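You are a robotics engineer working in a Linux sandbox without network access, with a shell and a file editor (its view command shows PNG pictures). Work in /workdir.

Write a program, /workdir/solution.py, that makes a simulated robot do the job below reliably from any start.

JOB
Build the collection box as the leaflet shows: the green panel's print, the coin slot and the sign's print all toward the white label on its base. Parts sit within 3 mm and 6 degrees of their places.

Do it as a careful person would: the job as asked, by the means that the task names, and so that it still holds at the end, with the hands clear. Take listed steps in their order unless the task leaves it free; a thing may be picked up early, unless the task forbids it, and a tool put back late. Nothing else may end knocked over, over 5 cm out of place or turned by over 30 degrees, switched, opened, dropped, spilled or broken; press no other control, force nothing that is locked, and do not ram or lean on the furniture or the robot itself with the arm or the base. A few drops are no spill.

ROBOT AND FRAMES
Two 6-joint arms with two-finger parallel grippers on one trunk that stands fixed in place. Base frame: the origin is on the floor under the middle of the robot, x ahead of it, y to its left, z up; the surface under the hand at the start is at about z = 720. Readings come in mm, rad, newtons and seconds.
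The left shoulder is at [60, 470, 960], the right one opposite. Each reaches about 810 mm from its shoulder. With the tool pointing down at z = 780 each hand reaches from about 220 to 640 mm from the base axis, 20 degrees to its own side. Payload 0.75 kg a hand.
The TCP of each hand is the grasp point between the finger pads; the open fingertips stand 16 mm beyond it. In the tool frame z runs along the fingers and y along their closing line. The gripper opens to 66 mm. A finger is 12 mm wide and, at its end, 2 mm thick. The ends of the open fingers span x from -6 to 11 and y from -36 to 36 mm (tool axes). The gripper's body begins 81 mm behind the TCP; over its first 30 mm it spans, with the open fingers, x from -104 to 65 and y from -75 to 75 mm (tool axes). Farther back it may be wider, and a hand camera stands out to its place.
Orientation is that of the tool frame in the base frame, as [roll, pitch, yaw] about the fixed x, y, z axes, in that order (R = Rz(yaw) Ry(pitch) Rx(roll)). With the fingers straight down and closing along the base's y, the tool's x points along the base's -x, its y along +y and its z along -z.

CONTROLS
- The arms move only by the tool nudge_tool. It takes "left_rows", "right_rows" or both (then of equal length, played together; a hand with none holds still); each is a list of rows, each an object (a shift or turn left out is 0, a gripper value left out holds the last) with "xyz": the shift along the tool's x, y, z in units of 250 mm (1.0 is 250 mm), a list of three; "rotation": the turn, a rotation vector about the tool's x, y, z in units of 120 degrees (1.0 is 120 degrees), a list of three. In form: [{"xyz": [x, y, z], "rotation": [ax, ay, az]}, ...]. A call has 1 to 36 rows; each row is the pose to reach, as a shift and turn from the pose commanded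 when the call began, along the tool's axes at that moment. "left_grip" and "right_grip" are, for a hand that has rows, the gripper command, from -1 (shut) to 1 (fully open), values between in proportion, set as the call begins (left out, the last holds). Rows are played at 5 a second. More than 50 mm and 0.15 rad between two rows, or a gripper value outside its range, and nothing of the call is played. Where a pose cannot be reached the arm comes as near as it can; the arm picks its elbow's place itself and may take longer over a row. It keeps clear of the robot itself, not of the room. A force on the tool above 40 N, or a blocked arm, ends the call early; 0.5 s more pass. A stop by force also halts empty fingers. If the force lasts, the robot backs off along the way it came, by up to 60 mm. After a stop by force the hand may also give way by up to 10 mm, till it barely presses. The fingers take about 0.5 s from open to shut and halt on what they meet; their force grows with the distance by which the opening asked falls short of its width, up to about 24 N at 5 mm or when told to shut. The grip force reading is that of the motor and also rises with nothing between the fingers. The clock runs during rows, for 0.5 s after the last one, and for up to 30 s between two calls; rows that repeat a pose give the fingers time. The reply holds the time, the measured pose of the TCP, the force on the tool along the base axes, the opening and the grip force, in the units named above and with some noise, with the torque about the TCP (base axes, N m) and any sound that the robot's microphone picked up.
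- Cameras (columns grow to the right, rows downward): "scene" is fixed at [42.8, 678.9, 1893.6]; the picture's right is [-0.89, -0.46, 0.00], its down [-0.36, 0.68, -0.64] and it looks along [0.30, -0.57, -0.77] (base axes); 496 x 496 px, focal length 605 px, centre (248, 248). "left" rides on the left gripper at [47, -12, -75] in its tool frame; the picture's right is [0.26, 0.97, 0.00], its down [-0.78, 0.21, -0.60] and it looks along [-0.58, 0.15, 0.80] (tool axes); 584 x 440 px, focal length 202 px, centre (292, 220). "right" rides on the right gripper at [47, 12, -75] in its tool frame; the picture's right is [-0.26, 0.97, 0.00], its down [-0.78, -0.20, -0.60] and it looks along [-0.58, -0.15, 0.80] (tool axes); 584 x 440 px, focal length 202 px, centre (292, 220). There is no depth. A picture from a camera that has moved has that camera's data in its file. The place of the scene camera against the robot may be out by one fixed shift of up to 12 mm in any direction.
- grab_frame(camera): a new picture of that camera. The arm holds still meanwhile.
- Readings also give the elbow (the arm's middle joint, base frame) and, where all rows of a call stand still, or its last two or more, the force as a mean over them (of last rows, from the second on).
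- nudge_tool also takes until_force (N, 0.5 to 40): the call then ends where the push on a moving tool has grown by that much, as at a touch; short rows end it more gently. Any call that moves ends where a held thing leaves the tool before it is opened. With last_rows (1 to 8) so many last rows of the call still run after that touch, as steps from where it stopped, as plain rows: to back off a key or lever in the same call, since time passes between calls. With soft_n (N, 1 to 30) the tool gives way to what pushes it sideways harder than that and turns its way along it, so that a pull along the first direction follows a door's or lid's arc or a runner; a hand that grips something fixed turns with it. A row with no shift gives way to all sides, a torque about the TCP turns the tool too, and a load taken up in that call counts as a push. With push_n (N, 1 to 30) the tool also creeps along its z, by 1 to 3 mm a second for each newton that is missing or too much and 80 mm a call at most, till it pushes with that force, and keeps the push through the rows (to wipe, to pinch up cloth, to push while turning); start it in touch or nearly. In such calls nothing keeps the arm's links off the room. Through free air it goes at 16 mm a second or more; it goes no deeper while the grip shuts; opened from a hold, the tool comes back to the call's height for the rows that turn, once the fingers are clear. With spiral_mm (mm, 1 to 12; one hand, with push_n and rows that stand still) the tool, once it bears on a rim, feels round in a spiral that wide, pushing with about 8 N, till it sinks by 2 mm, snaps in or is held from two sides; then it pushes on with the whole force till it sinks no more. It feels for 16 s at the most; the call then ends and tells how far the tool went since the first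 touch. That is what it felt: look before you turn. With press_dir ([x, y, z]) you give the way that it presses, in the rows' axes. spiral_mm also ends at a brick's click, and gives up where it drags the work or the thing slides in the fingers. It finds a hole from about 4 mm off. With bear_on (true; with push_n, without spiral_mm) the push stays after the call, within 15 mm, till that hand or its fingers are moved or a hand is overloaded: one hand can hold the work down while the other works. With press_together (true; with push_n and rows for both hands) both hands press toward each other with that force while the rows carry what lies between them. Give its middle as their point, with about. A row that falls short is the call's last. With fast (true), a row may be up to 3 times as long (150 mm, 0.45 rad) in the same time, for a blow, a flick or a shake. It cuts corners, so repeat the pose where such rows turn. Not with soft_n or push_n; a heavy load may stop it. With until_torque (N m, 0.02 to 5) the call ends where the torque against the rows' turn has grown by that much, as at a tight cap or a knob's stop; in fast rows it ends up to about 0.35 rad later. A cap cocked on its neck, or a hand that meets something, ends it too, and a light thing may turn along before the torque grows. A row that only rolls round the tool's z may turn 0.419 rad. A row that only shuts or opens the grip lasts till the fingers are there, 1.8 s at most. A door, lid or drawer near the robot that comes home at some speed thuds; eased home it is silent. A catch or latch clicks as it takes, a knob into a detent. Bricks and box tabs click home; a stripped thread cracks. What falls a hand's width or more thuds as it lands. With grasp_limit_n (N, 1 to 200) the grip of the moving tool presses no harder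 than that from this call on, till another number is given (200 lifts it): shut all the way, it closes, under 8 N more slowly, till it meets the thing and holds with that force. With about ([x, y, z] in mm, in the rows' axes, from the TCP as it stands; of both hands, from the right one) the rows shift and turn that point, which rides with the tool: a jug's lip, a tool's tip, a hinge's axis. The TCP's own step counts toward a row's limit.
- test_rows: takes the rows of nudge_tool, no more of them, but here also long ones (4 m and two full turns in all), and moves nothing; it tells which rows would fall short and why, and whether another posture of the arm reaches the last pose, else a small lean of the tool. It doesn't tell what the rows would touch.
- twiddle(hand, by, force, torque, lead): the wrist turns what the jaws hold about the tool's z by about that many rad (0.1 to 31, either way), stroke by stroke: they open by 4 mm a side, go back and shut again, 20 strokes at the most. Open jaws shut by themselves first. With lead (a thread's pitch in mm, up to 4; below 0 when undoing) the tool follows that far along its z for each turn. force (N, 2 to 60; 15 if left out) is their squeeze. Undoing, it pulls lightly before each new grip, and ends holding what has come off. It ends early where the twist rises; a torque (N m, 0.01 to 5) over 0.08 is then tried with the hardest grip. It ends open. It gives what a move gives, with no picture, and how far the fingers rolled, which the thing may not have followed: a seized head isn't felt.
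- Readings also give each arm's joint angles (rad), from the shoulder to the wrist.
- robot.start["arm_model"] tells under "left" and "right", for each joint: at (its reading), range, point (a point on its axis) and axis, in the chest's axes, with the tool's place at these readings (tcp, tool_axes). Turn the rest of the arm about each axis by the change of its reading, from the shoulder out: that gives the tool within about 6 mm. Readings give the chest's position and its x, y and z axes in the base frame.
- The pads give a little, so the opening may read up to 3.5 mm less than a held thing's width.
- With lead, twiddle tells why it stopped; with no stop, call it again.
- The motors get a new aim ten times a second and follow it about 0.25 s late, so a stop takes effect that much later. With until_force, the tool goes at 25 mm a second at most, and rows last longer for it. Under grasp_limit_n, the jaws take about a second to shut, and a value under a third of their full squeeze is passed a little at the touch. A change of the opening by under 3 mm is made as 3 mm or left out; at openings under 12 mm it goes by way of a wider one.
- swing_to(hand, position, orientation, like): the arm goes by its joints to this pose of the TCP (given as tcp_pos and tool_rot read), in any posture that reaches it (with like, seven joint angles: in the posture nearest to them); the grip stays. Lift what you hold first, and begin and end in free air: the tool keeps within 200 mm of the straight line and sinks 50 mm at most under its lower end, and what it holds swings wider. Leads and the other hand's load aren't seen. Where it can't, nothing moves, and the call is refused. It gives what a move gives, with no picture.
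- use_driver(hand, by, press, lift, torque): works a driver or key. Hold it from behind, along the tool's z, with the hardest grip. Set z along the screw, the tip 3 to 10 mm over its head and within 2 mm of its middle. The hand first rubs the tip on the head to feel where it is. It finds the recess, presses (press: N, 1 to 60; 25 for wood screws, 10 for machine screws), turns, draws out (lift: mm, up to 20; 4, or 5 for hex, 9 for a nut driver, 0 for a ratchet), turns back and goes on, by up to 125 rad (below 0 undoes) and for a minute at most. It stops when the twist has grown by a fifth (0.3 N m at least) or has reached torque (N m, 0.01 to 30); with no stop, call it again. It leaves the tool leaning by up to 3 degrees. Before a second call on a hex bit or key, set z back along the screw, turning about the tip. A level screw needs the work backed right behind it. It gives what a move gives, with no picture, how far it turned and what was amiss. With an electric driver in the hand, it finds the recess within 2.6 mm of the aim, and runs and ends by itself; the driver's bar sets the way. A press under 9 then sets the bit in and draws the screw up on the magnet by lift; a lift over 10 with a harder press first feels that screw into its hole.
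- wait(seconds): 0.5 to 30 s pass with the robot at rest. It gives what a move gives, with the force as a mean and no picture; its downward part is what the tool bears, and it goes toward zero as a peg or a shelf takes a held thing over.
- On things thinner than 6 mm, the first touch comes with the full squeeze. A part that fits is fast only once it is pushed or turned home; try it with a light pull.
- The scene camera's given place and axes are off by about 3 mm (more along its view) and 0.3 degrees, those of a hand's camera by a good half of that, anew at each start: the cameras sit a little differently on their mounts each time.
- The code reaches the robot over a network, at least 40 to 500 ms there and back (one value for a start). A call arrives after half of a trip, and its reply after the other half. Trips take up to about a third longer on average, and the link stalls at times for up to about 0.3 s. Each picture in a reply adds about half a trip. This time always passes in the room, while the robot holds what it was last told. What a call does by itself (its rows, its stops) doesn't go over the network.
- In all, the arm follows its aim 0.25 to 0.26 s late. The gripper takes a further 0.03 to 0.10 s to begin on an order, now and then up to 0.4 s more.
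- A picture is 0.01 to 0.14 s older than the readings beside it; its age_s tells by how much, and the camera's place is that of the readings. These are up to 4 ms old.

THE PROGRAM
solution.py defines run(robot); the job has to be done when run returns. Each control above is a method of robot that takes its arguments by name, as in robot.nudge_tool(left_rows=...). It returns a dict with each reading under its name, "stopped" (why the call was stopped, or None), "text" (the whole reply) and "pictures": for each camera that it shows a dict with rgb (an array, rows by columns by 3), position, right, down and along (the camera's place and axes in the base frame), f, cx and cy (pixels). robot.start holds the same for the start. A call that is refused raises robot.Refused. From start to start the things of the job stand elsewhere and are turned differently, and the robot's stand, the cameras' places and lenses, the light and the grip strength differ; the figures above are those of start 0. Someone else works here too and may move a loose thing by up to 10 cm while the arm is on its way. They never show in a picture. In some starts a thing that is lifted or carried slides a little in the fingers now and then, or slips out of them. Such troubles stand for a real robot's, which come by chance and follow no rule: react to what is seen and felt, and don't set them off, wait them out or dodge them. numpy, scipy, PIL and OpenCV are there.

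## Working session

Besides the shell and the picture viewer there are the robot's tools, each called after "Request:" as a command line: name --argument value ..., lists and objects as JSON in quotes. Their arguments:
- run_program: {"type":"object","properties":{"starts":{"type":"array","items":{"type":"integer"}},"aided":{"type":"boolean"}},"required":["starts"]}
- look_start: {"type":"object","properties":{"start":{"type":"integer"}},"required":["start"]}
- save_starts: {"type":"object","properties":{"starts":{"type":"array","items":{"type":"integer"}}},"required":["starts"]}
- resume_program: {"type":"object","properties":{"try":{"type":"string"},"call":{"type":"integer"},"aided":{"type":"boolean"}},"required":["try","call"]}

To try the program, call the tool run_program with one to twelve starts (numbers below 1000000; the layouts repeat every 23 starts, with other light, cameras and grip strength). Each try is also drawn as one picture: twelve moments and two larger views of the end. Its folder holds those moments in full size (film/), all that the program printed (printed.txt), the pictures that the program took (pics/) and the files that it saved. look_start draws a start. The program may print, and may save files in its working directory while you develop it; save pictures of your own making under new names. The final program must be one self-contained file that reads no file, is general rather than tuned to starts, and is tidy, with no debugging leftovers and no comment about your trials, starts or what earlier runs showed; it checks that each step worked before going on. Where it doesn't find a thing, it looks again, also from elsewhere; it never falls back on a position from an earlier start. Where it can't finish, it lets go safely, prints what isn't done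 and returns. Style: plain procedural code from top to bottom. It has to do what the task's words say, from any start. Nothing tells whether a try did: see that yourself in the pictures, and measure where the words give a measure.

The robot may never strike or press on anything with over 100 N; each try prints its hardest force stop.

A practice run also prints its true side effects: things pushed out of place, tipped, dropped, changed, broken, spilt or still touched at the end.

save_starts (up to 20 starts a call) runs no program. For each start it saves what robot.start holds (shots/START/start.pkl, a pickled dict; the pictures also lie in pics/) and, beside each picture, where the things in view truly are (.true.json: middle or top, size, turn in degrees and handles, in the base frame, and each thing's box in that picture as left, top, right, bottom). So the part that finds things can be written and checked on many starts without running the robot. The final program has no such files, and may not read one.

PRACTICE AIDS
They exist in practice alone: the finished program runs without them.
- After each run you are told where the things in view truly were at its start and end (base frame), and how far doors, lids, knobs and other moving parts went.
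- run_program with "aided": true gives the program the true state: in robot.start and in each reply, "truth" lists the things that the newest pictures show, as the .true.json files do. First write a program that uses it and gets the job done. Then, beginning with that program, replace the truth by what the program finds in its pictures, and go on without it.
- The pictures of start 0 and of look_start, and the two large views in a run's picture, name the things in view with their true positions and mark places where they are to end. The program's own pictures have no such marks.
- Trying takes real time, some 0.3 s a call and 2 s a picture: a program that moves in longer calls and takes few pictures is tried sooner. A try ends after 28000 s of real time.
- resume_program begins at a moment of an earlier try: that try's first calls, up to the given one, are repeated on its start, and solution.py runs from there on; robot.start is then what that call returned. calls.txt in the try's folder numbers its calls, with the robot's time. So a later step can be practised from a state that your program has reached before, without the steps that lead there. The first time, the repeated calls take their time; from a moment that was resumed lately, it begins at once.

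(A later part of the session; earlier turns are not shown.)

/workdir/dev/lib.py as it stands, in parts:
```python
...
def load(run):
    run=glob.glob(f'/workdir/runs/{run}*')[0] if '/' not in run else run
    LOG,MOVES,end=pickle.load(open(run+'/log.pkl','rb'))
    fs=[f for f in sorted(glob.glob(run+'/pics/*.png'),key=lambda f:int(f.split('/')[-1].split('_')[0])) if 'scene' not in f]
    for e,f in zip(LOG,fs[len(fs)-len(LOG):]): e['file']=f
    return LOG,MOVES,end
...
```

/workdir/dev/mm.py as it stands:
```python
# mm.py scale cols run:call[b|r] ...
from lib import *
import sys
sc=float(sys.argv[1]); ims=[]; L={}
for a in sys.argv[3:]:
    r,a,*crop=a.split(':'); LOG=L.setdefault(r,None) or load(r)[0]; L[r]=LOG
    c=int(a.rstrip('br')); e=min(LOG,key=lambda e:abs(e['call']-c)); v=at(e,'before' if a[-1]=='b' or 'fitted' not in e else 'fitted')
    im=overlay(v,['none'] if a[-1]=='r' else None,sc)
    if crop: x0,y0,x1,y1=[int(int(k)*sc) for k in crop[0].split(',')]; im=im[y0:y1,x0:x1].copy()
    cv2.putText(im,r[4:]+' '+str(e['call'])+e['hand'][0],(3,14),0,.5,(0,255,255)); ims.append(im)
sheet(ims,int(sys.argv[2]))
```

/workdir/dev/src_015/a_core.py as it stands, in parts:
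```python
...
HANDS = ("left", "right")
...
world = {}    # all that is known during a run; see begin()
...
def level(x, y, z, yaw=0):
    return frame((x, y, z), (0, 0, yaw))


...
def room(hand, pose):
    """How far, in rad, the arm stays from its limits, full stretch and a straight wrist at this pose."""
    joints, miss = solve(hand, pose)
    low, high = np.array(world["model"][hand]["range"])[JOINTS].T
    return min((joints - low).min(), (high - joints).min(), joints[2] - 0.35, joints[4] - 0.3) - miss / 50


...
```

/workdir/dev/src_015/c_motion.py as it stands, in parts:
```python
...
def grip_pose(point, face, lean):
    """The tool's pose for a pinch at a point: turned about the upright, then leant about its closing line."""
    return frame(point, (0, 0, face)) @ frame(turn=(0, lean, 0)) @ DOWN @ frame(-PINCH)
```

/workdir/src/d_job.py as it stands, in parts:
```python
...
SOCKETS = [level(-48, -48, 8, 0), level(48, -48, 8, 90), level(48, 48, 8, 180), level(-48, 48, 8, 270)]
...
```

View /workdir/dev/m.png

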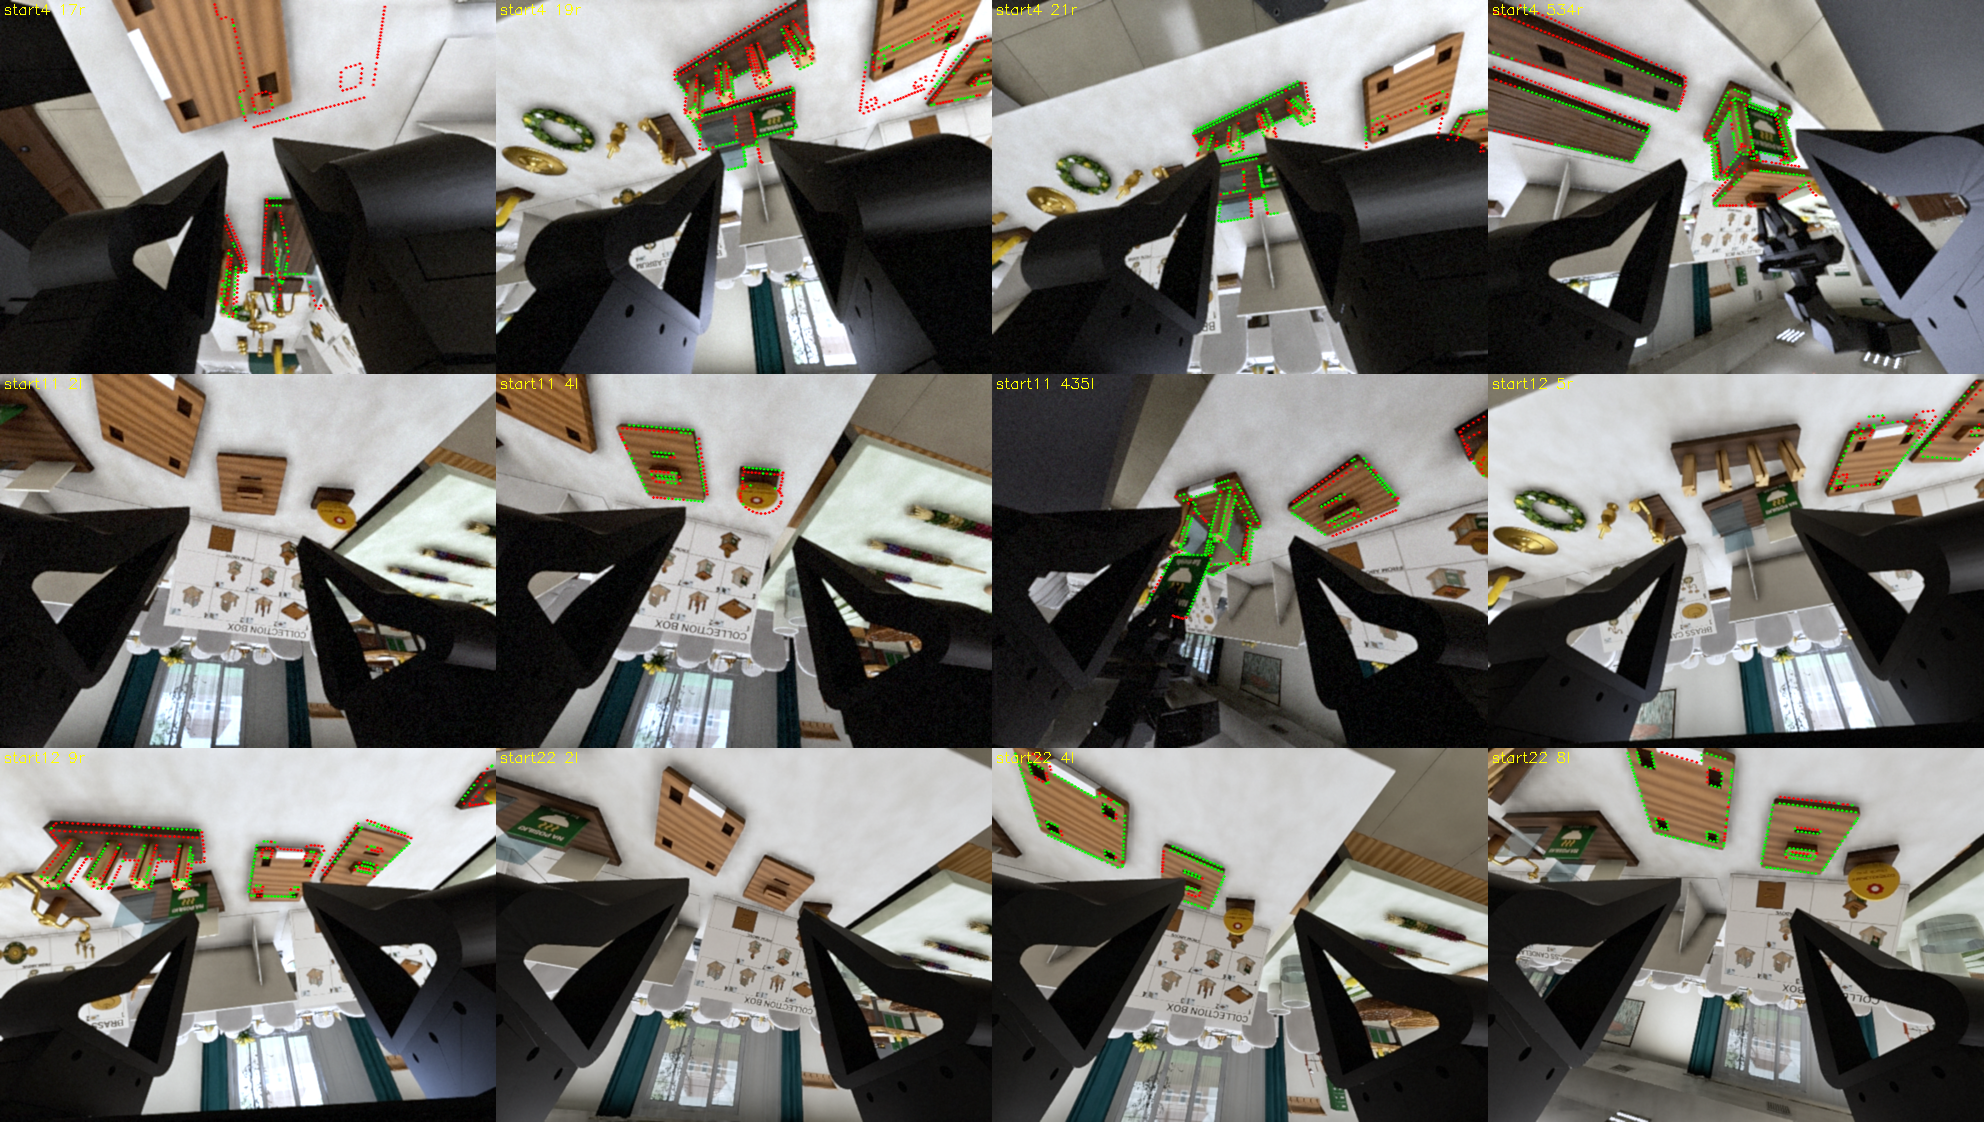

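```bash
cd /workdir/dev && cut -c1-150 ../runs/016_start12/trace.txt | tail -32 | head -22; echo; cut -c1-150 ../runs/016_start16/trace.txt | awk '($1>=46 && $1<=60) || ($1>=150 && $1<=190)' | grep -v "p.=.*pblock"; cat > t11.py <<'E'
from lib import *
LOG,M,end=load('016_start9'); world.update(end); world['offset']={h:np.zeros(6) for h in HANDS}
for x,y in [(365,-80),(365,-50),(365,-20),(365,10),(390,-50),(390,-20),(350,-20)]:
    row=[]
    for yaw in (-125,-110,-90,-70,-50):
        B=level(x,y,720,yaw)
        sign=max(room('left',B@level(0,3.8,138+h)@grip_pose((0,0,68),f,l)) for f in (0,180) for l in (22,) for h in (50,))
        post=min(min(max(room('right',B@s@level(0,0,0,k)@grip_pose((0,0,50),f,l)) for f in (0,180) for l in (0,8,-8)) for k in (0,90)) for s in SOCKETS)
        pan=min(max(room('right',B@level(0,0,0,k)@level(0,50.5,149)@grip_pose((0,0,58),f,l)) for f in (0,180) for l in (0,8,-8)) for k in (0,90,180,270))
        row.append('%5.2f/%.2f/%.2f'%(sign,post,pan))
    print(x,y,' '.join(row))
E
python3 t11.py
```

```text
    _run(Proxy(robot))
    ~~~~^^^^^^^^^^^^^^
  File "solution.py", line 1086, in run
    if not install("left" if to_do[0] in ("lid", "sign") else "right", to_do[0]):
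           ~~~~~~~^^^^^^^^^^^^^^^^^^^^^^^^^^^^^^^^^^^^^^^^^^^^^^^^^^^^^^^^^^^^^^
  File "solution.py", line 1071, in install
    if insert(hand, name):
       ~~~~~~^^^^^^^^^^^^
  File "solution.py", line 1026, in insert
    rise(hand)
    ~~~~^^^^^^
  File "solution.py", line 711, in rise
    move(hand, [raised(start, height)], 20)
    ~~~~^^^^^^^^^^^^^^^^^^^^^^^^^^^^^^^^^^^
  File "solution.py", line 1144, in move
    q0 = read_joints(hand); r = _move(hand, poses, *a, **k)
                                ~~~~~^^^^^^^^^^^^^^^^^^^^^^
  File "solution.py", line 640, in move
    stopped = play(hand, in_short_steps(hand, aims + aims[-1:]), opening)
  File "solution.py", line 608, in play
    world["reply"] = world["robot"].nudge_tool(**{hand + "_rows": rows}, **options)
                     ~~~~~~~~~~~~~~~~~~~~~~~~~^^^^^^^^^^^^^^^^^^^^^^^^^^^^^^^^^^^^^

 47    93 fit r pblock=0.93(2.3)
 48    93 post 1 grip [   0.      1.     66.    127.28 -127.28    0.  ] [0.27, 0.24, 0.31, 0.82]
 50    96 fit r pblock=0.92(0.5)
 52    98 fit r pblock=0.84(1.6) p1=0.82(1.4)
 55   102 fit r pblock=0.82(1.1) p1=0.71(0.9) col 0.50/0.9
 59   109 fit r pblock=0.94(1.8)
 60   109 post 1 grip [   0.      1.     66.    127.28 -127.28    0.  ] [0.27, 0.24, 0.31, 0.82]
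152   268 gap 19.30
155   273 fit r p3=0.73(2.2)
155   273 fit r p3=0.73(2.2)
155   273 in hand [-0.92 -0.67  0.76 -0.45  1.21 -0.75]
156   273 fit l base=0.94(0.2)
159   281 fit l base=0.94(0.1) p1=0.72(0.3) p2=0.78(0.5)
159   281 fit r p3=0.78(2.7) base=0.93(3.4) p1=0.00(3.3) p2=0.11(3.5)
159   281 fit r p3=0.76(2.7) base=0.93(3.3) p1=0.00(3.3) p2=0.11(3.5)
159   281 fit l p3=0.79(1.2) base=0.94(0.1) p1=0.75(0.1) p2=0.78(0.1)
159   281 fit l p3=0.81(1.9) base=0.94(0.1) p1=0.78(0.1) p2=0.76(0.1)
162   287 fit l base=0.92(0.1) p1=0.78(0.2) p2=0.81(0.1)
162   287 fit r p3=0.71(0.4) base=0.86(1.0) p1=0.82(1.2) p2=0.00(1.0)
162   287 fit r p3=0.71(0.4) base=0.87(1.0) p1=0.85(1.2) p2=0.00(1.0)
162   287 fit l p3=0.72(0.4) base=0.91(0.1) p1=0.78(0.1) p2=0.82(0.1)
162   287 fit l p3=0.68(0.5) base=0.91(0.1) p1=0.78(0.1) p2=0.82(0.1)
166   294 hover [ 1. -1.] A[ 1.6 -0.5  1.7] B[ 1.5 -0.5  3.4] turn[ 4.4  4.7 -0.1] base[368.2 -78.1 -56.9]
169   298 fit l base=0.93(0.3) p1=0.78(0.4) p2=0.69(0.3)
169   298 fit r p3=0.71(0.5) base=0.87(1.0) p1=0.54(0.7) p2=0.00(1.0)
169   298 fit r p3=0.67(2.1) base=0.88(1.0) p1=0.61(0.8) p2=0.00(1.0)
169   298 fit l p3=0.70(0.2) base=0.93(0.1) p1=0.76(0.1) p2=0.69(0.1)
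169   298 fit l p3=0.65(0.3) base=0.93(0.1) p1=0.76(0.1) p2=0.69(0.1)
172   305 fit l base=0.94(1.5)
175   307 fit l base=0.94(0.2) p1=0.82(0.3) p2=0.78(0.5)
175   307 fit r p3=0.83(0.4) base=0.91(1.1) p1=0.00(1.2) p2=0.27(1.7)
175   307 fit r p3=0.83(0.5) base=0.91(1.1) p1=0.00(1.2) p2=0.27(1.7)
175   307 fit l p3=0.76(1.4) base=0.94(0.1) p1=0.82(0.1) p2=0.78(0.2)
175   307 fit l p3=0.81(1.8) base=0.94(0.0) p1=0.82(0.1) p2=0.78(0.2)
178   313 fit l base=0.92(0.2) p1=0.86(0.3) p2=0.83(0.3)
178   313 fit r p3=0.76(0.8) base=0.89(0.5) p1=0.76(0.5) p2=0.00(0.8)
178   313 fit r p3=0.76(0.8) base=0.86(0.4) p1=0.77(0.5) p2=0.00(0.7)
178   313 fit l p3=0.77(0.7) base=0.92(0.0) p1=0.86(0.1) p2=0.82(0.1)
178   313 fit l p3=0.74(0.3) base=0.92(0.0) p1=0.86(0.1) p2=0.82(0.1)
179   316 hover [ 1. -1.] A[1.8 2.3 3.2] B[1.7 2.2 4.9] turn[ 4.8  4.9 -0. ] base[367.3 -79.5 -55.9]
182   320 fit l base=0.92(3.0) p1=0.86(4.0) p2=0.75(1.3)
182   320 fit r p3=0.72(0.8) base=0.83(1.0) p1=0.80(0.7) p2=0.00(1.0)
182   320 fit r p3=0.74(1.0) base=0.84(1.0) p1=0.76(0.7) p2=0.00(1.0)
182   320 fit l p3=0.65(0.3) base=0.92(0.1) p1=0.86(0.1) p2=0.75(0.1)
182   320 fit l p3=0.65(0.3) base=0.92(0.1) p1=0.86(0.1) p2=0.75(0.1)
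182   320    stroke (1.5, -3, -6, 0.7) A[ 0.7 -0.2 -3.1] B[ 0.6  0.4 -1.8] turn[ 3.   3.6 -2. ] base[365.9 -82.2 -54.3]
185   327 fit l base=0.94(0.7)
188   329 fit l base=0.94(0.1) p1=0.88(0.3) p2=0.91(0.5)
188   329 fit r p3=0.83(0.6) base=0.92(1.6) p1=0.00(1.8) p2=0.10(1.8)
188   329 fit r p3=0.83(0.6) base=0.92(1.6) p1=0.00(1.8) p2=0.10(1.8)
188   329 fit l p3=0.75(0.9) base=0.94(0.0) p1=0.88(0.1) p2=0.91(0.2)
188   329 fit l p3=0.76(1.2) base=0.94(0.0) p1=0.88(0.1) p2=0.91(0.2)
365 -80 -10.68/0.35/0.49 -3.64/0.35/0.54  0.16/0.36/0.62  0.11/0.35/0.59  0.13/0.35/0.52
365 -50 -1.13/0.25/0.17  0.21/0.24/0.33  0.48/0.26/0.50  0.15/0.25/0.49  0.11/0.24/0.31
365 -20  0.25/0.11/-11.59  0.50/0.09/-0.82  0.61/0.11/0.19  0.19/0.11/0.21  0.09/0.09/-0.36
365 10  0.51/-0.81/-5.86  0.66/-2.62/-6.00  0.66/-2.26/-6.09  0.24/-0.72/-2.27  0.05/-1.77/-6.04
390 -50 -10.66/0.17/-0.37 -2.29/0.16/0.09  0.31/0.18/0.38  0.18/0.17/0.30  0.07/0.16/-0.32
390 -20 -1.08/-0.72/-6.45  0.32/-0.87/-6.74  0.56/-0.58/-0.44  0.23/-0.80/-0.61  0.04/-0.73/-6.71
350 -20  0.38/0.16/-0.78  0.58/0.15/-0.46  0.59/0.16/0.30  0.16/0.17/0.35  0.12/0.15/0.04
```

```bash
cd /workdir/dev && cut -c1-150 ../runs/016_start12/trace.txt | grep -v "^ *\(File\|~\|[a-z_]\)" | awk '$1>=48' | grep -v " fit l" | tail -14; python3 mm.py 2 4 016_start16:155:180,0,420,260 016_start16:169:180,0,420,260 016_start16:168:150,60,390,320 016_start16:182:180,0,420,260 016_start12:62:180,0,420,260 016_start12:61:150,60,390,320 016_start4:533r:240,100,480,360 016_start9:470r:240,100,480,360
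```

```text
 52    80 fit r p1=0.70(0.3) base=0.93(5.0)
 52    80 fit r p1=0.72(0.3) base=0.93(5.0)
 56    86 fit r p1=0.78(0.4) base=0.95(1.2)
 56    86 fit r p1=0.78(0.4) base=0.95(1.2)
 58    88 hover [1. 1.] A[2.2 1.6 2.6] B[2.1 1.5 4.4] turn[-4.8  5.   0. ] base[373.9 -52.1 -98.5]
 61    92 fit r p1=0.78(0.8) base=0.96(1.4)
 61    92 fit r p1=0.78(0.9) base=0.96(1.4)
 61    92    stroke (1.5, -3, -6, 0.7) A[  3.4   0.4 -10.1] B[ 3.1  0.4 -6.5] turn[-3.6 10.4  0.2] base[369.4 -55.8 -98.6]
 64    99 fit r p1=0.75(2.1) base=0.83(1.6)
 64    99 fit r p1=0.72(2.1) base=0.83(1.6)
 64    99    stroke (3.5, 0, -16, 0) A[-1.1  0.6 -8.3] B[-1.2  0.4 -9.5] turn[ 1.4 -3.6 -0.4] base[367.9 -56.9 -98.8]
Traceback (most recent call last):
Refused: row 8 steps farther than a row can; nothing moved
 65   102 END cpu 10.92 {'left': array([-0.6, -0.7, -0. , -0.1,  3. ,  3.7]), 'right': array([-0.4,  0.1, -1. ,  2. ,  0.4, -2.2])}
```

View /workdir/dev/m.png

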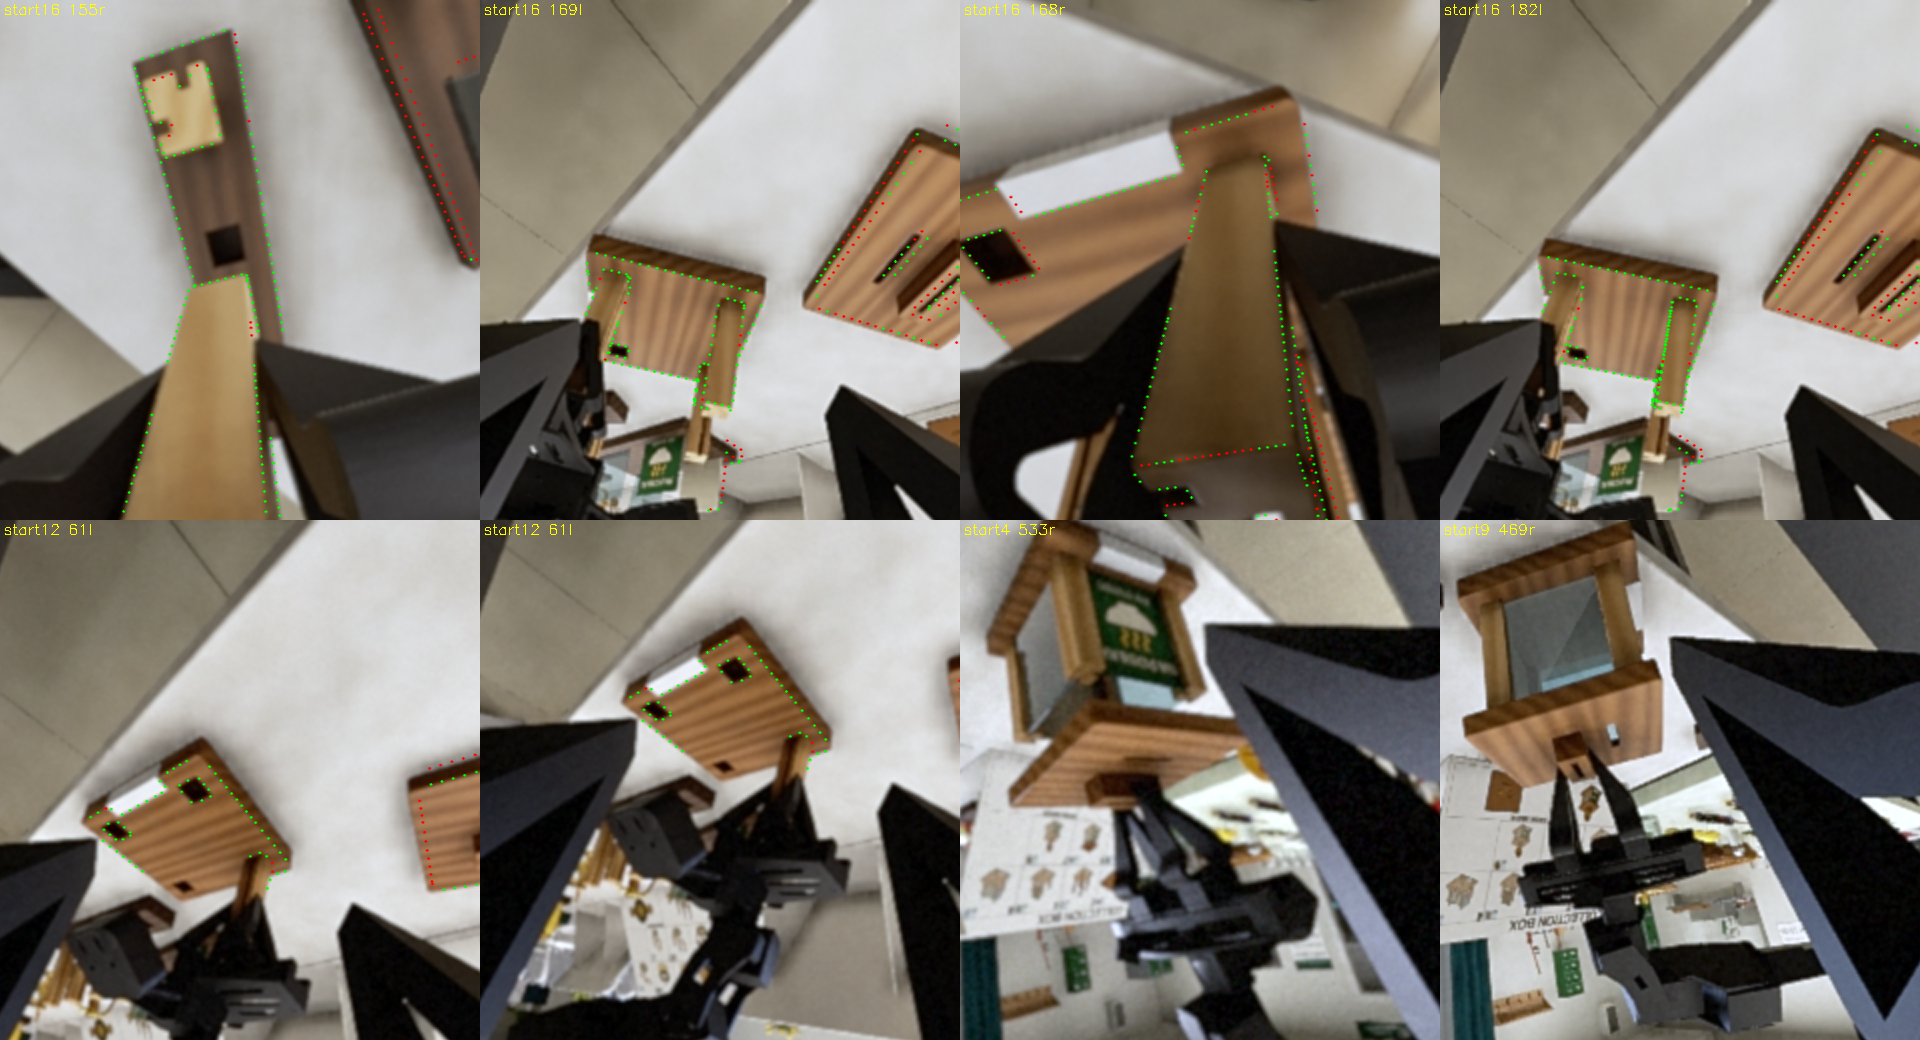

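```bash
cd /workdir && wc -l src/*.py && cat src/a_core.py
```

```text
  336 src/a_core.py
  245 src/b_vision.py
  101 src/c_motion.py
  409 src/d_job.py
 1091 total
"""Builds the collection box: four posts, four panels, the lid and the sign on the base.

The hand cameras find each part by its colours and then fit its edges.  One Kalman filter
holds the poses of the parts together with the errors of the arms and the camera mounts.
Every part goes in corner first: it is set down tilted, slid against the sides of its seat,
stood upright and pressed home.  Lengths are in mm, and turns of frames in degrees.
"""
import cv2
import numpy as np
from scipy.spatial import ConvexHull, cKDTree

TABLE = 720.0
DEG = np.pi / 180
HANDS = ("left", "right")
JOINTS = [0, 1, 3, 4, 5, 6]                      # the joints that move, of the seven that are read
PLAY = np.array([4, 11, 7, 2, 2.5, 4.5]) / 1000  # rad by which friction lets each joint trail its aim
GIVE = np.array([7, 5, 5.4, 15, 12, 45]) / 1e6   # rad by which each joint gives way per N mm
SAG = 4.2e-5                                     # rad that a joint sinks per mm of lever arm
DOWN = np.diag([-1.0, 1, -1, 1])                 # the tool with its fingers straight down
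PINCH = np.array([3.5, 0, 16])                   # where the fingertips meet, in the tool frame

POSTS = ["post 1", "post 2", "post 3", "post 4"]
PANELS = ["back panel", "first pane", "second pane", "front panel"]
NODES = [*HANDS, "left camera", "right camera", "base", "post block", "panel block", "sign block",
         *POSTS, *PANELS, "lid", "sign"]

world = {}    # all that is known during a run; see begin()


# ---------------------------------------------------------------- frames

def frame(shift=(0, 0, 0), turn=(0, 0, 0)):
    """The 4x4 pose of a shift and a rotation vector."""
    pose = np.eye(4)
    pose[:3, :3] = cv2.Rodrigues(np.array(turn, float) * DEG)[0]
    pose[:3, 3] = shift
    return pose


def level(x, y, z, yaw=0):
    return frame((x, y, z), (0, 0, yaw))


def inv(pose):
    return np.linalg.inv(pose)


def apply(pose, points):
    return np.asarray(points, float) @ pose[:3, :3].T + pose[:3, 3]


def turn_of(pose):
    return cv2.Rodrigues(pose[:3, :3].copy())[0].ravel() / DEG


def yaw_of(pose):
    return np.arctan2(pose[1, 0], pose[0, 0]) / DEG


def tilt_of(pose):
    return np.arccos(np.clip(pose[2, 2], -1, 1)) / DEG


def skew(v):
    return np.array([[0, -v[2], v[1]], [v[2], 0, -v[0]], [-v[1], v[0], 0]])


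def norm(v):
    return np.linalg.norm(v, axis=-1)


def between(a, b, share):
    """The pose at a share of the straight way from a to b."""
    step = inv(a) @ b
    return a @ frame(step[:3, 3] * share, turn_of(step) * share)


def raised(pose, height):
    return frame((0, 0, height)) @ pose


# ---------------------------------------------------------------- shapes
# A part's frame lies in the middle of its underside; its front faces its own -y.

def ring(outline, z, trim=1.0):
    """The edges of a level outline, a little short of its corners."""
    a = np.c_[outline, np.full(len(outline), z)]
    b = np.roll(a, -1, axis=0)
    step = (b - a) / norm(b - a)[:, None] * trim
    return list(np.stack([a + step, b - step], axis=1))


def oblong(half_x, half_y, x=0, y=0):
    return np.array([(-1, -1), (1, -1), (1, 1), (-1, 1)]) * (half_x, half_y) + (x, y)


def uprights(corners, z0, z1):
    return [[(x, y, z0 + 1), (x, y, z1 - 1)] for x, y in corners]


def box_edges(outline, z0, z1, trim=1.0):
    return ring(outline, z0, trim) + ring(outline, z1, trim) + uprights(outline, z0, z1)


def solid(points, grow=-0.15):
    """The planes that bound the hull of the points."""
    return np.unique(ConvexHull(points).equations.round(5), axis=0) - (0, 0, 0, grow)


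def block(outline, z0, z1, grow=-0.15):
    return solid([(x, y, z) for x, y in outline for z in (z0, z1)], grow)


def spots(xs, ys, z):
    return np.array([(x, y, z) for x in xs for y in ys], float)


def fringe(half_x, half_y, z):
    return np.vstack([spots(np.linspace(-half_x, half_x, 7), (-half_y, half_y), z),
                      spots((-half_x, half_x), np.linspace(-half_y, half_y, 7)[1:-1], z)])


def make_shapes():
    """For each kind of thing: its sharp edges, the solids that block the view, and its colours."""
    sockets = oblong(48, 48)
    sides = np.vstack([spots((-20, 0, 20), (66,), 24), spots((-66, 66), (-20, 0, 20), 24)])
    base = dict(
        edges=ring(oblong(72, 72), 24, 7)[1:] + [[(x, -72, 24), (2 * x, -72, 24)] for x in (-32.5, 32.5)]
        + ring(oblong(30, 6.3, 0, -66.3), 24.5, 2)[1:]
        + [edge for x, y in sockets for edge in ring(oblong(10.35, 10.35, x, y), 24, 1.5)],
        solids=[block(oblong(72, 72), 0, 24)],
        colours=[("wood", np.vstack([sides, spots((-25, 0, 25), (-45, 0, 45), 24), spots((-66, 66), (-66, 66), 24)])),
                 ("table", spots((-20, -10, 0, 10, 20), (-66,), 24)), ("table", fringe(84, 84, 16)),
                 ("hole", np.c_[sockets, np.full(4, 24)])])
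    lid = dict(
        edges=ring(oblong(68, 68), 16.5, 7) + ring(oblong(68, 68), 0, 7)
        + ring(oblong(27.9, 10.9, 0, 3.8), 37, 2) + ring(oblong(18.7, 2.7, 0, 3.8), 37, 0.7)
        + ring(oblong(22.6, 3.5, 0, -29.6), 16.5, 1.5),
        solids=[block(oblong(68, 68), 0, 16.5), block(oblong(27.9, 10.9, 0, 3.8), 16.5, 37)],
        colours=[("wood", fringe(60, 60, 16)), ("wood", spots((-48, 48), (-48, 48), 16)), ("table", fringe(80, 80, 10)),
                 ("hole", spots((-16, -8, 0, 8, 16), (-29.6,), 16)), ("hole", spots((-12, -6, 0, 6, 12), (3.8,), 37))])
    grooved = np.array([(-10, -10), (10, -10), (10, -4.5), (5, -4.5), (5, -0.5), (10, -0.5), (10, 10),
                        (-0.5, 10), (-0.5, 5), (-4.5, 5), (-4.5, 10), (-10, 10)])
    post = dict(
        edges=ring(grooved, 116, 0.9) + ring(oblong(10, 10), 0) + uprights(grooved[[0, 1, 2, 5, 6, 7, 10, 11]], 0, 116),
        solids=[block(oblong(10, 10), 0, 116)], colours=[("post", spots((-3, 3), (-3, 3), 116))])
    panel = dict(edges=box_edges(oblong(42.5, 1.5), 0, 98), solids=[block(oblong(42.5, 1.5), 0, 98)], colours=[])
    green = [("green", spots((-37, -33, 33, 37), (0,), 50)), ("green", spots((-36, -12, 12, 36), (0,), 90))]
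    angle = np.linspace(-2.65, 2.65, 25)
    egg = np.c_[40.5 * np.sin(angle) * (1 - 0.14 * np.cos(angle)), 58 + 44 * np.cos(angle)]
    faces = [np.insert(egg, 1, y, axis=1) for y in (-2, 2)]
    sign = dict(
        edges=[edge for face in faces for edge in np.stack([face[:-1], face[1:]], axis=1)] + box_edges(oblong(18, 2), 0, 13)[:4]
        + uprights(oblong(18, 2), 0, 13),
        solids=[solid(np.vstack(faces)), block(oblong(18, 2), 0, 16)],
        colours=[("yellow", spots((-32, -24, 24, 32), (0,), 60))])
    post_block = dict(
        edges=box_edges(oblong(120, 25), 0, 26), solids=[block(oblong(120, 25), 0, 26)],
        colours=[("dark", spots(np.linspace(-112, 112, 9), (-17, 17), 26)), ("table", fringe(134, 39, 16))])
    panel_block = dict(
        edges=box_edges(oblong(120, 65), 0, 20), solids=[block(oblong(120, 65), 0, 20)],
        colours=[("dark", np.vstack([fringe(112, 57, 20), spots((0,), (-30, 0, 30), 20)])), ("table", fringe(134, 79, 12))])
    sign_block = dict(
        edges=box_edges(oblong(40, 25), 0, 18), solids=[block(oblong(40, 25), 0, 18)],
        colours=[("dark", spots((-33, -11, 11, 33), (-17, 17), 18)), ("table", fringe(52, 37, 12))])
    shapes = {"base": base, "lid": lid, "sign": sign, "post block": post_block, "panel block": panel_block,
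              "sign block": sign_block, **dict.fromkeys(POSTS, post), **dict.fromkeys(PANELS, panel),
              "front panel": dict(panel, colours=green)}
    return {name: dict(shape, edges=np.array(shape["edges"], float)) for name, shape in shapes.items()}


def make_finger():
    """The solids of the finger on the tool's +y side, from its inner face, with a margin."""
    wedge = [(8, 0, 16), (8, 2.4, 16), (-1.2, 0, 16), (-1.2, 2.4, 16),
             (17.7, 20.9, -30), (17.7, 4.5, -30), (-24, 6, -48), (-24, 28, -48)]
    barrel = [(11 + 13.5 * np.cos(a), y, -48.5 + 13.5 * np.sin(a)) for a in np.arange(-60, 91, 30) * DEG for y in (7.5, 29.5)]
    return [solid(wedge, 1.8), solid(barrel, 1.8), block(oblong(21, 10.5, -3, 18), -81, -48, 1.8)]


SHAPES = make_shapes()
FINGER = make_finger()

# Where each part stands in its holder, and how loosely.
STOCK = {name: ("post block", level(x, 0, 6), [0.4, 0.4, 0.2, 0.4, 0.4, 0.7]) for name, x in zip(POSTS, (-90, -30, 30, 90))}
STOCK.update({name: ("panel block", level(x, y, 6), [0.6, 0.6, 0.2, 2.2, 0.1, 0.4])
              for name, (x, y) in zip(PANELS, [(-62, 44), (62, -44), (62, 44), (-62, -44)])})
NOWHERE = level(0, 0, -9999)    # the pose of a thing that has not been found
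STOCK["sign"] = ("sign block", level(0, 0, 5), [0.6, 0.5, 0.2, 2.7, 0.3, 0.7])


# ---------------------------------------------------------------- the arms

def forward(hand, joints):
    """The tool's pose at these joint angles, and the twist of each joint."""
    model = world["model"][hand]
    pose, twists = world["chest"], []
    for angle, j in zip(joints, JOINTS):
        axis, point = np.array(model["axis"][j]) / norm(model["axis"][j]), np.array(model["point"][j])
        direction = pose[:3, :3] @ axis
        twists.append(np.r_[skew(apply(pose, point)) @ direction, direction])
        step = frame(turn=axis * (angle - model["at"][j]) / DEG)
        step[:3, 3] = point - step[:3, :3] @ point
        pose = pose @ step
    return pose @ world["tool"][hand], np.array(twists).T


def tool_rates(pose, twists):
    """How the TCP shifts and the tool turns with each joint."""
    return np.vstack([twists[:3] - skew(pose[:3, 3]) @ twists[3:], twists[3:]])


def solve(hand, pose, joints=None):
    """The joint angles for a tool pose, next to the given ones, and by how many mm they miss it."""
    fresh = joints is None
    if fresh:
        x, y = pose[:2, 3] - 200 * pose[:2, 2] - apply(world["chest"], world["model"][hand]["point"][0])[:2]
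        joints = np.array([np.arctan2(y, x), 0.4, 1.3, 0, 1.3, 0])
        joints[5] = turn_of(inv(forward(hand, joints)[0]) @ pose)[2] * DEG
    scale = np.array([1, 1, 1, 200, 200, 200])
    for _ in range(30):
        now, twists = forward(hand, joints)
        error = np.r_[pose[:3, 3] - now[:3, 3], turn_of(pose @ inv(now)) * DEG] * scale
        if norm(error) < 0.02:
            break
        rates = tool_rates(now, twists) * scale[:, None]
        step = np.linalg.solve(rates.T @ rates + 4 * np.eye(6), rates.T @ error)
        joints = joints + step / max(1, abs(step).max() / 0.4)
        joints[2] = max(joints[2], 0.3)
    if fresh:
        joints[5] = (joints[5] + np.pi) % (2 * np.pi) - np.pi
    return joints, norm(error)


def room(hand, pose):
    """How far, in rad, the arm stays from its limits, full stretch and a straight wrist at this pose."""
    joints, miss = solve(hand, pose)
    low, high = np.array(world["model"][hand]["range"])[JOINTS].T
    return min((joints - low).min(), (high - joints).min(), joints[2] - 0.35, joints[4] - 0.3) - miss / 50


def read_joints(hand):
    return np.array(world["reply"][hand + "_joint angles"])[JOINTS]


def gap(hand):
    return world["reply"][hand + "_finger_gap"]


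# ---------------------------------------------------------------- the filter
# Every node has six unknown errors.  An arm's are the offsets of its joint readings;
# those of a camera or a thing are a small shift and turn against the node that carries it.

def slot(name):
    return slice(6 * NODES.index(name), 6 * NODES.index(name) + 6)


def where(name):
    if name in HANDS:
        return forward(name, read_joints(name) + world["offset"][name])[0]
    if name is None:
        return np.eye(4)
    return where(world["parent"][name]) @ world["pose"][name]


def twists_of(name):
    """How the node moves with each of the filter's errors."""
    twists = np.zeros((6, 6 * len(NODES)))
    while name is not None and name not in HANDS:
        pose = where(name)
        axes = pose[:3, :3]
        twists[:, slot(name)] = np.block([[axes, skew(pose[:3, 3]) @ axes * DEG], [0 * axes, axes * DEG]])
        name = world["parent"][name]
    if name is not None:
        twists[:, slot(name)] = forward(name, read_joints(name) + world["offset"][name])[1] * DEG
    return twists


def loosen(name, spread, about=np.eye(4)):
    """Adds doubt about a node: shifts and turns along and about the axes of a frame in it."""
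    axes = about[:3, :3]
    root = np.block([[axes, skew(about[:3, 3]) @ axes * DEG], [0 * axes, axes]]) * spread
    world["cov"][slot(name), slot(name)] += root @ root.T


def assume(name, parent, pose, spread):
    """Starts a node afresh, at a pose against its parent."""
    world["parent"][name], world["pose"][name] = parent, pose
    world["cov"][slot(name)] = 0
    world["cov"][:, slot(name)] = 0
    loosen(name, spread)


def hand_over(name, parent, spread):
    """From now on the thing rides with another node."""
    assume(name, parent, inv(where(parent)) @ where(name), spread)


def correct(errors):
    for hand in HANDS:
        world["offset"][hand] = world["offset"][hand] + errors[slot(hand)] * DEG
    for name, pose in world["pose"].items():
        world["pose"][name] = pose @ frame(*errors[slot(name)].reshape(2, 3))


def remember():
    return {key: world[key].copy() for key in ("offset", "pose", "parent", "cov")}


def restore(memory):
    world.update({key: value.copy() for key, value in memory.items()})


def camera_pose(picture):
    pose = frame(picture["position"])
    pose[:3, :3] = np.array([picture["right"], picture["down"], picture["along"]]).T
    return frame(pose[:3, 3], turn_of(pose))


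def begin(robot):
    start = robot.start
    chest = frame(start["chest position"])
    chest[:3, :3] = np.array(start["chest axes"]).T
    world.clear()
    world.update(robot=robot, reply=start, model=start["arm_model"], chest=chest, tool={}, white={},
                 aim={}, goal={}, drift={}, offset={}, pose={}, parent={}, cov=np.zeros((6 * len(NODES),) * 2))
    for hand in HANDS:
        tool = frame(start["arm_model"][hand]["tcp"])
        tool[:3, :3] = np.array(start["arm_model"][hand]["tool_axes"]).T
        world["tool"][hand] = frame(tool[:3, 3], turn_of(tool))
        world["offset"][hand], world["drift"][hand] = np.zeros(6), np.zeros(6)
        take_up_aim(hand)
        loosen(hand, [1, 1.2, 1.5, 2, 2.5, 2.5])
        mount = inv(where(hand)) @ camera_pose(start["pictures"][hand])
        assume(hand + " camera", hand, mount, [1.3, 1.3, 1.3, 0.25, 0.25, 0.25])
    for name in SHAPES:
        assume(name, *STOCK.get(name, (None, NOWHERE, np.zeros(6))))
```

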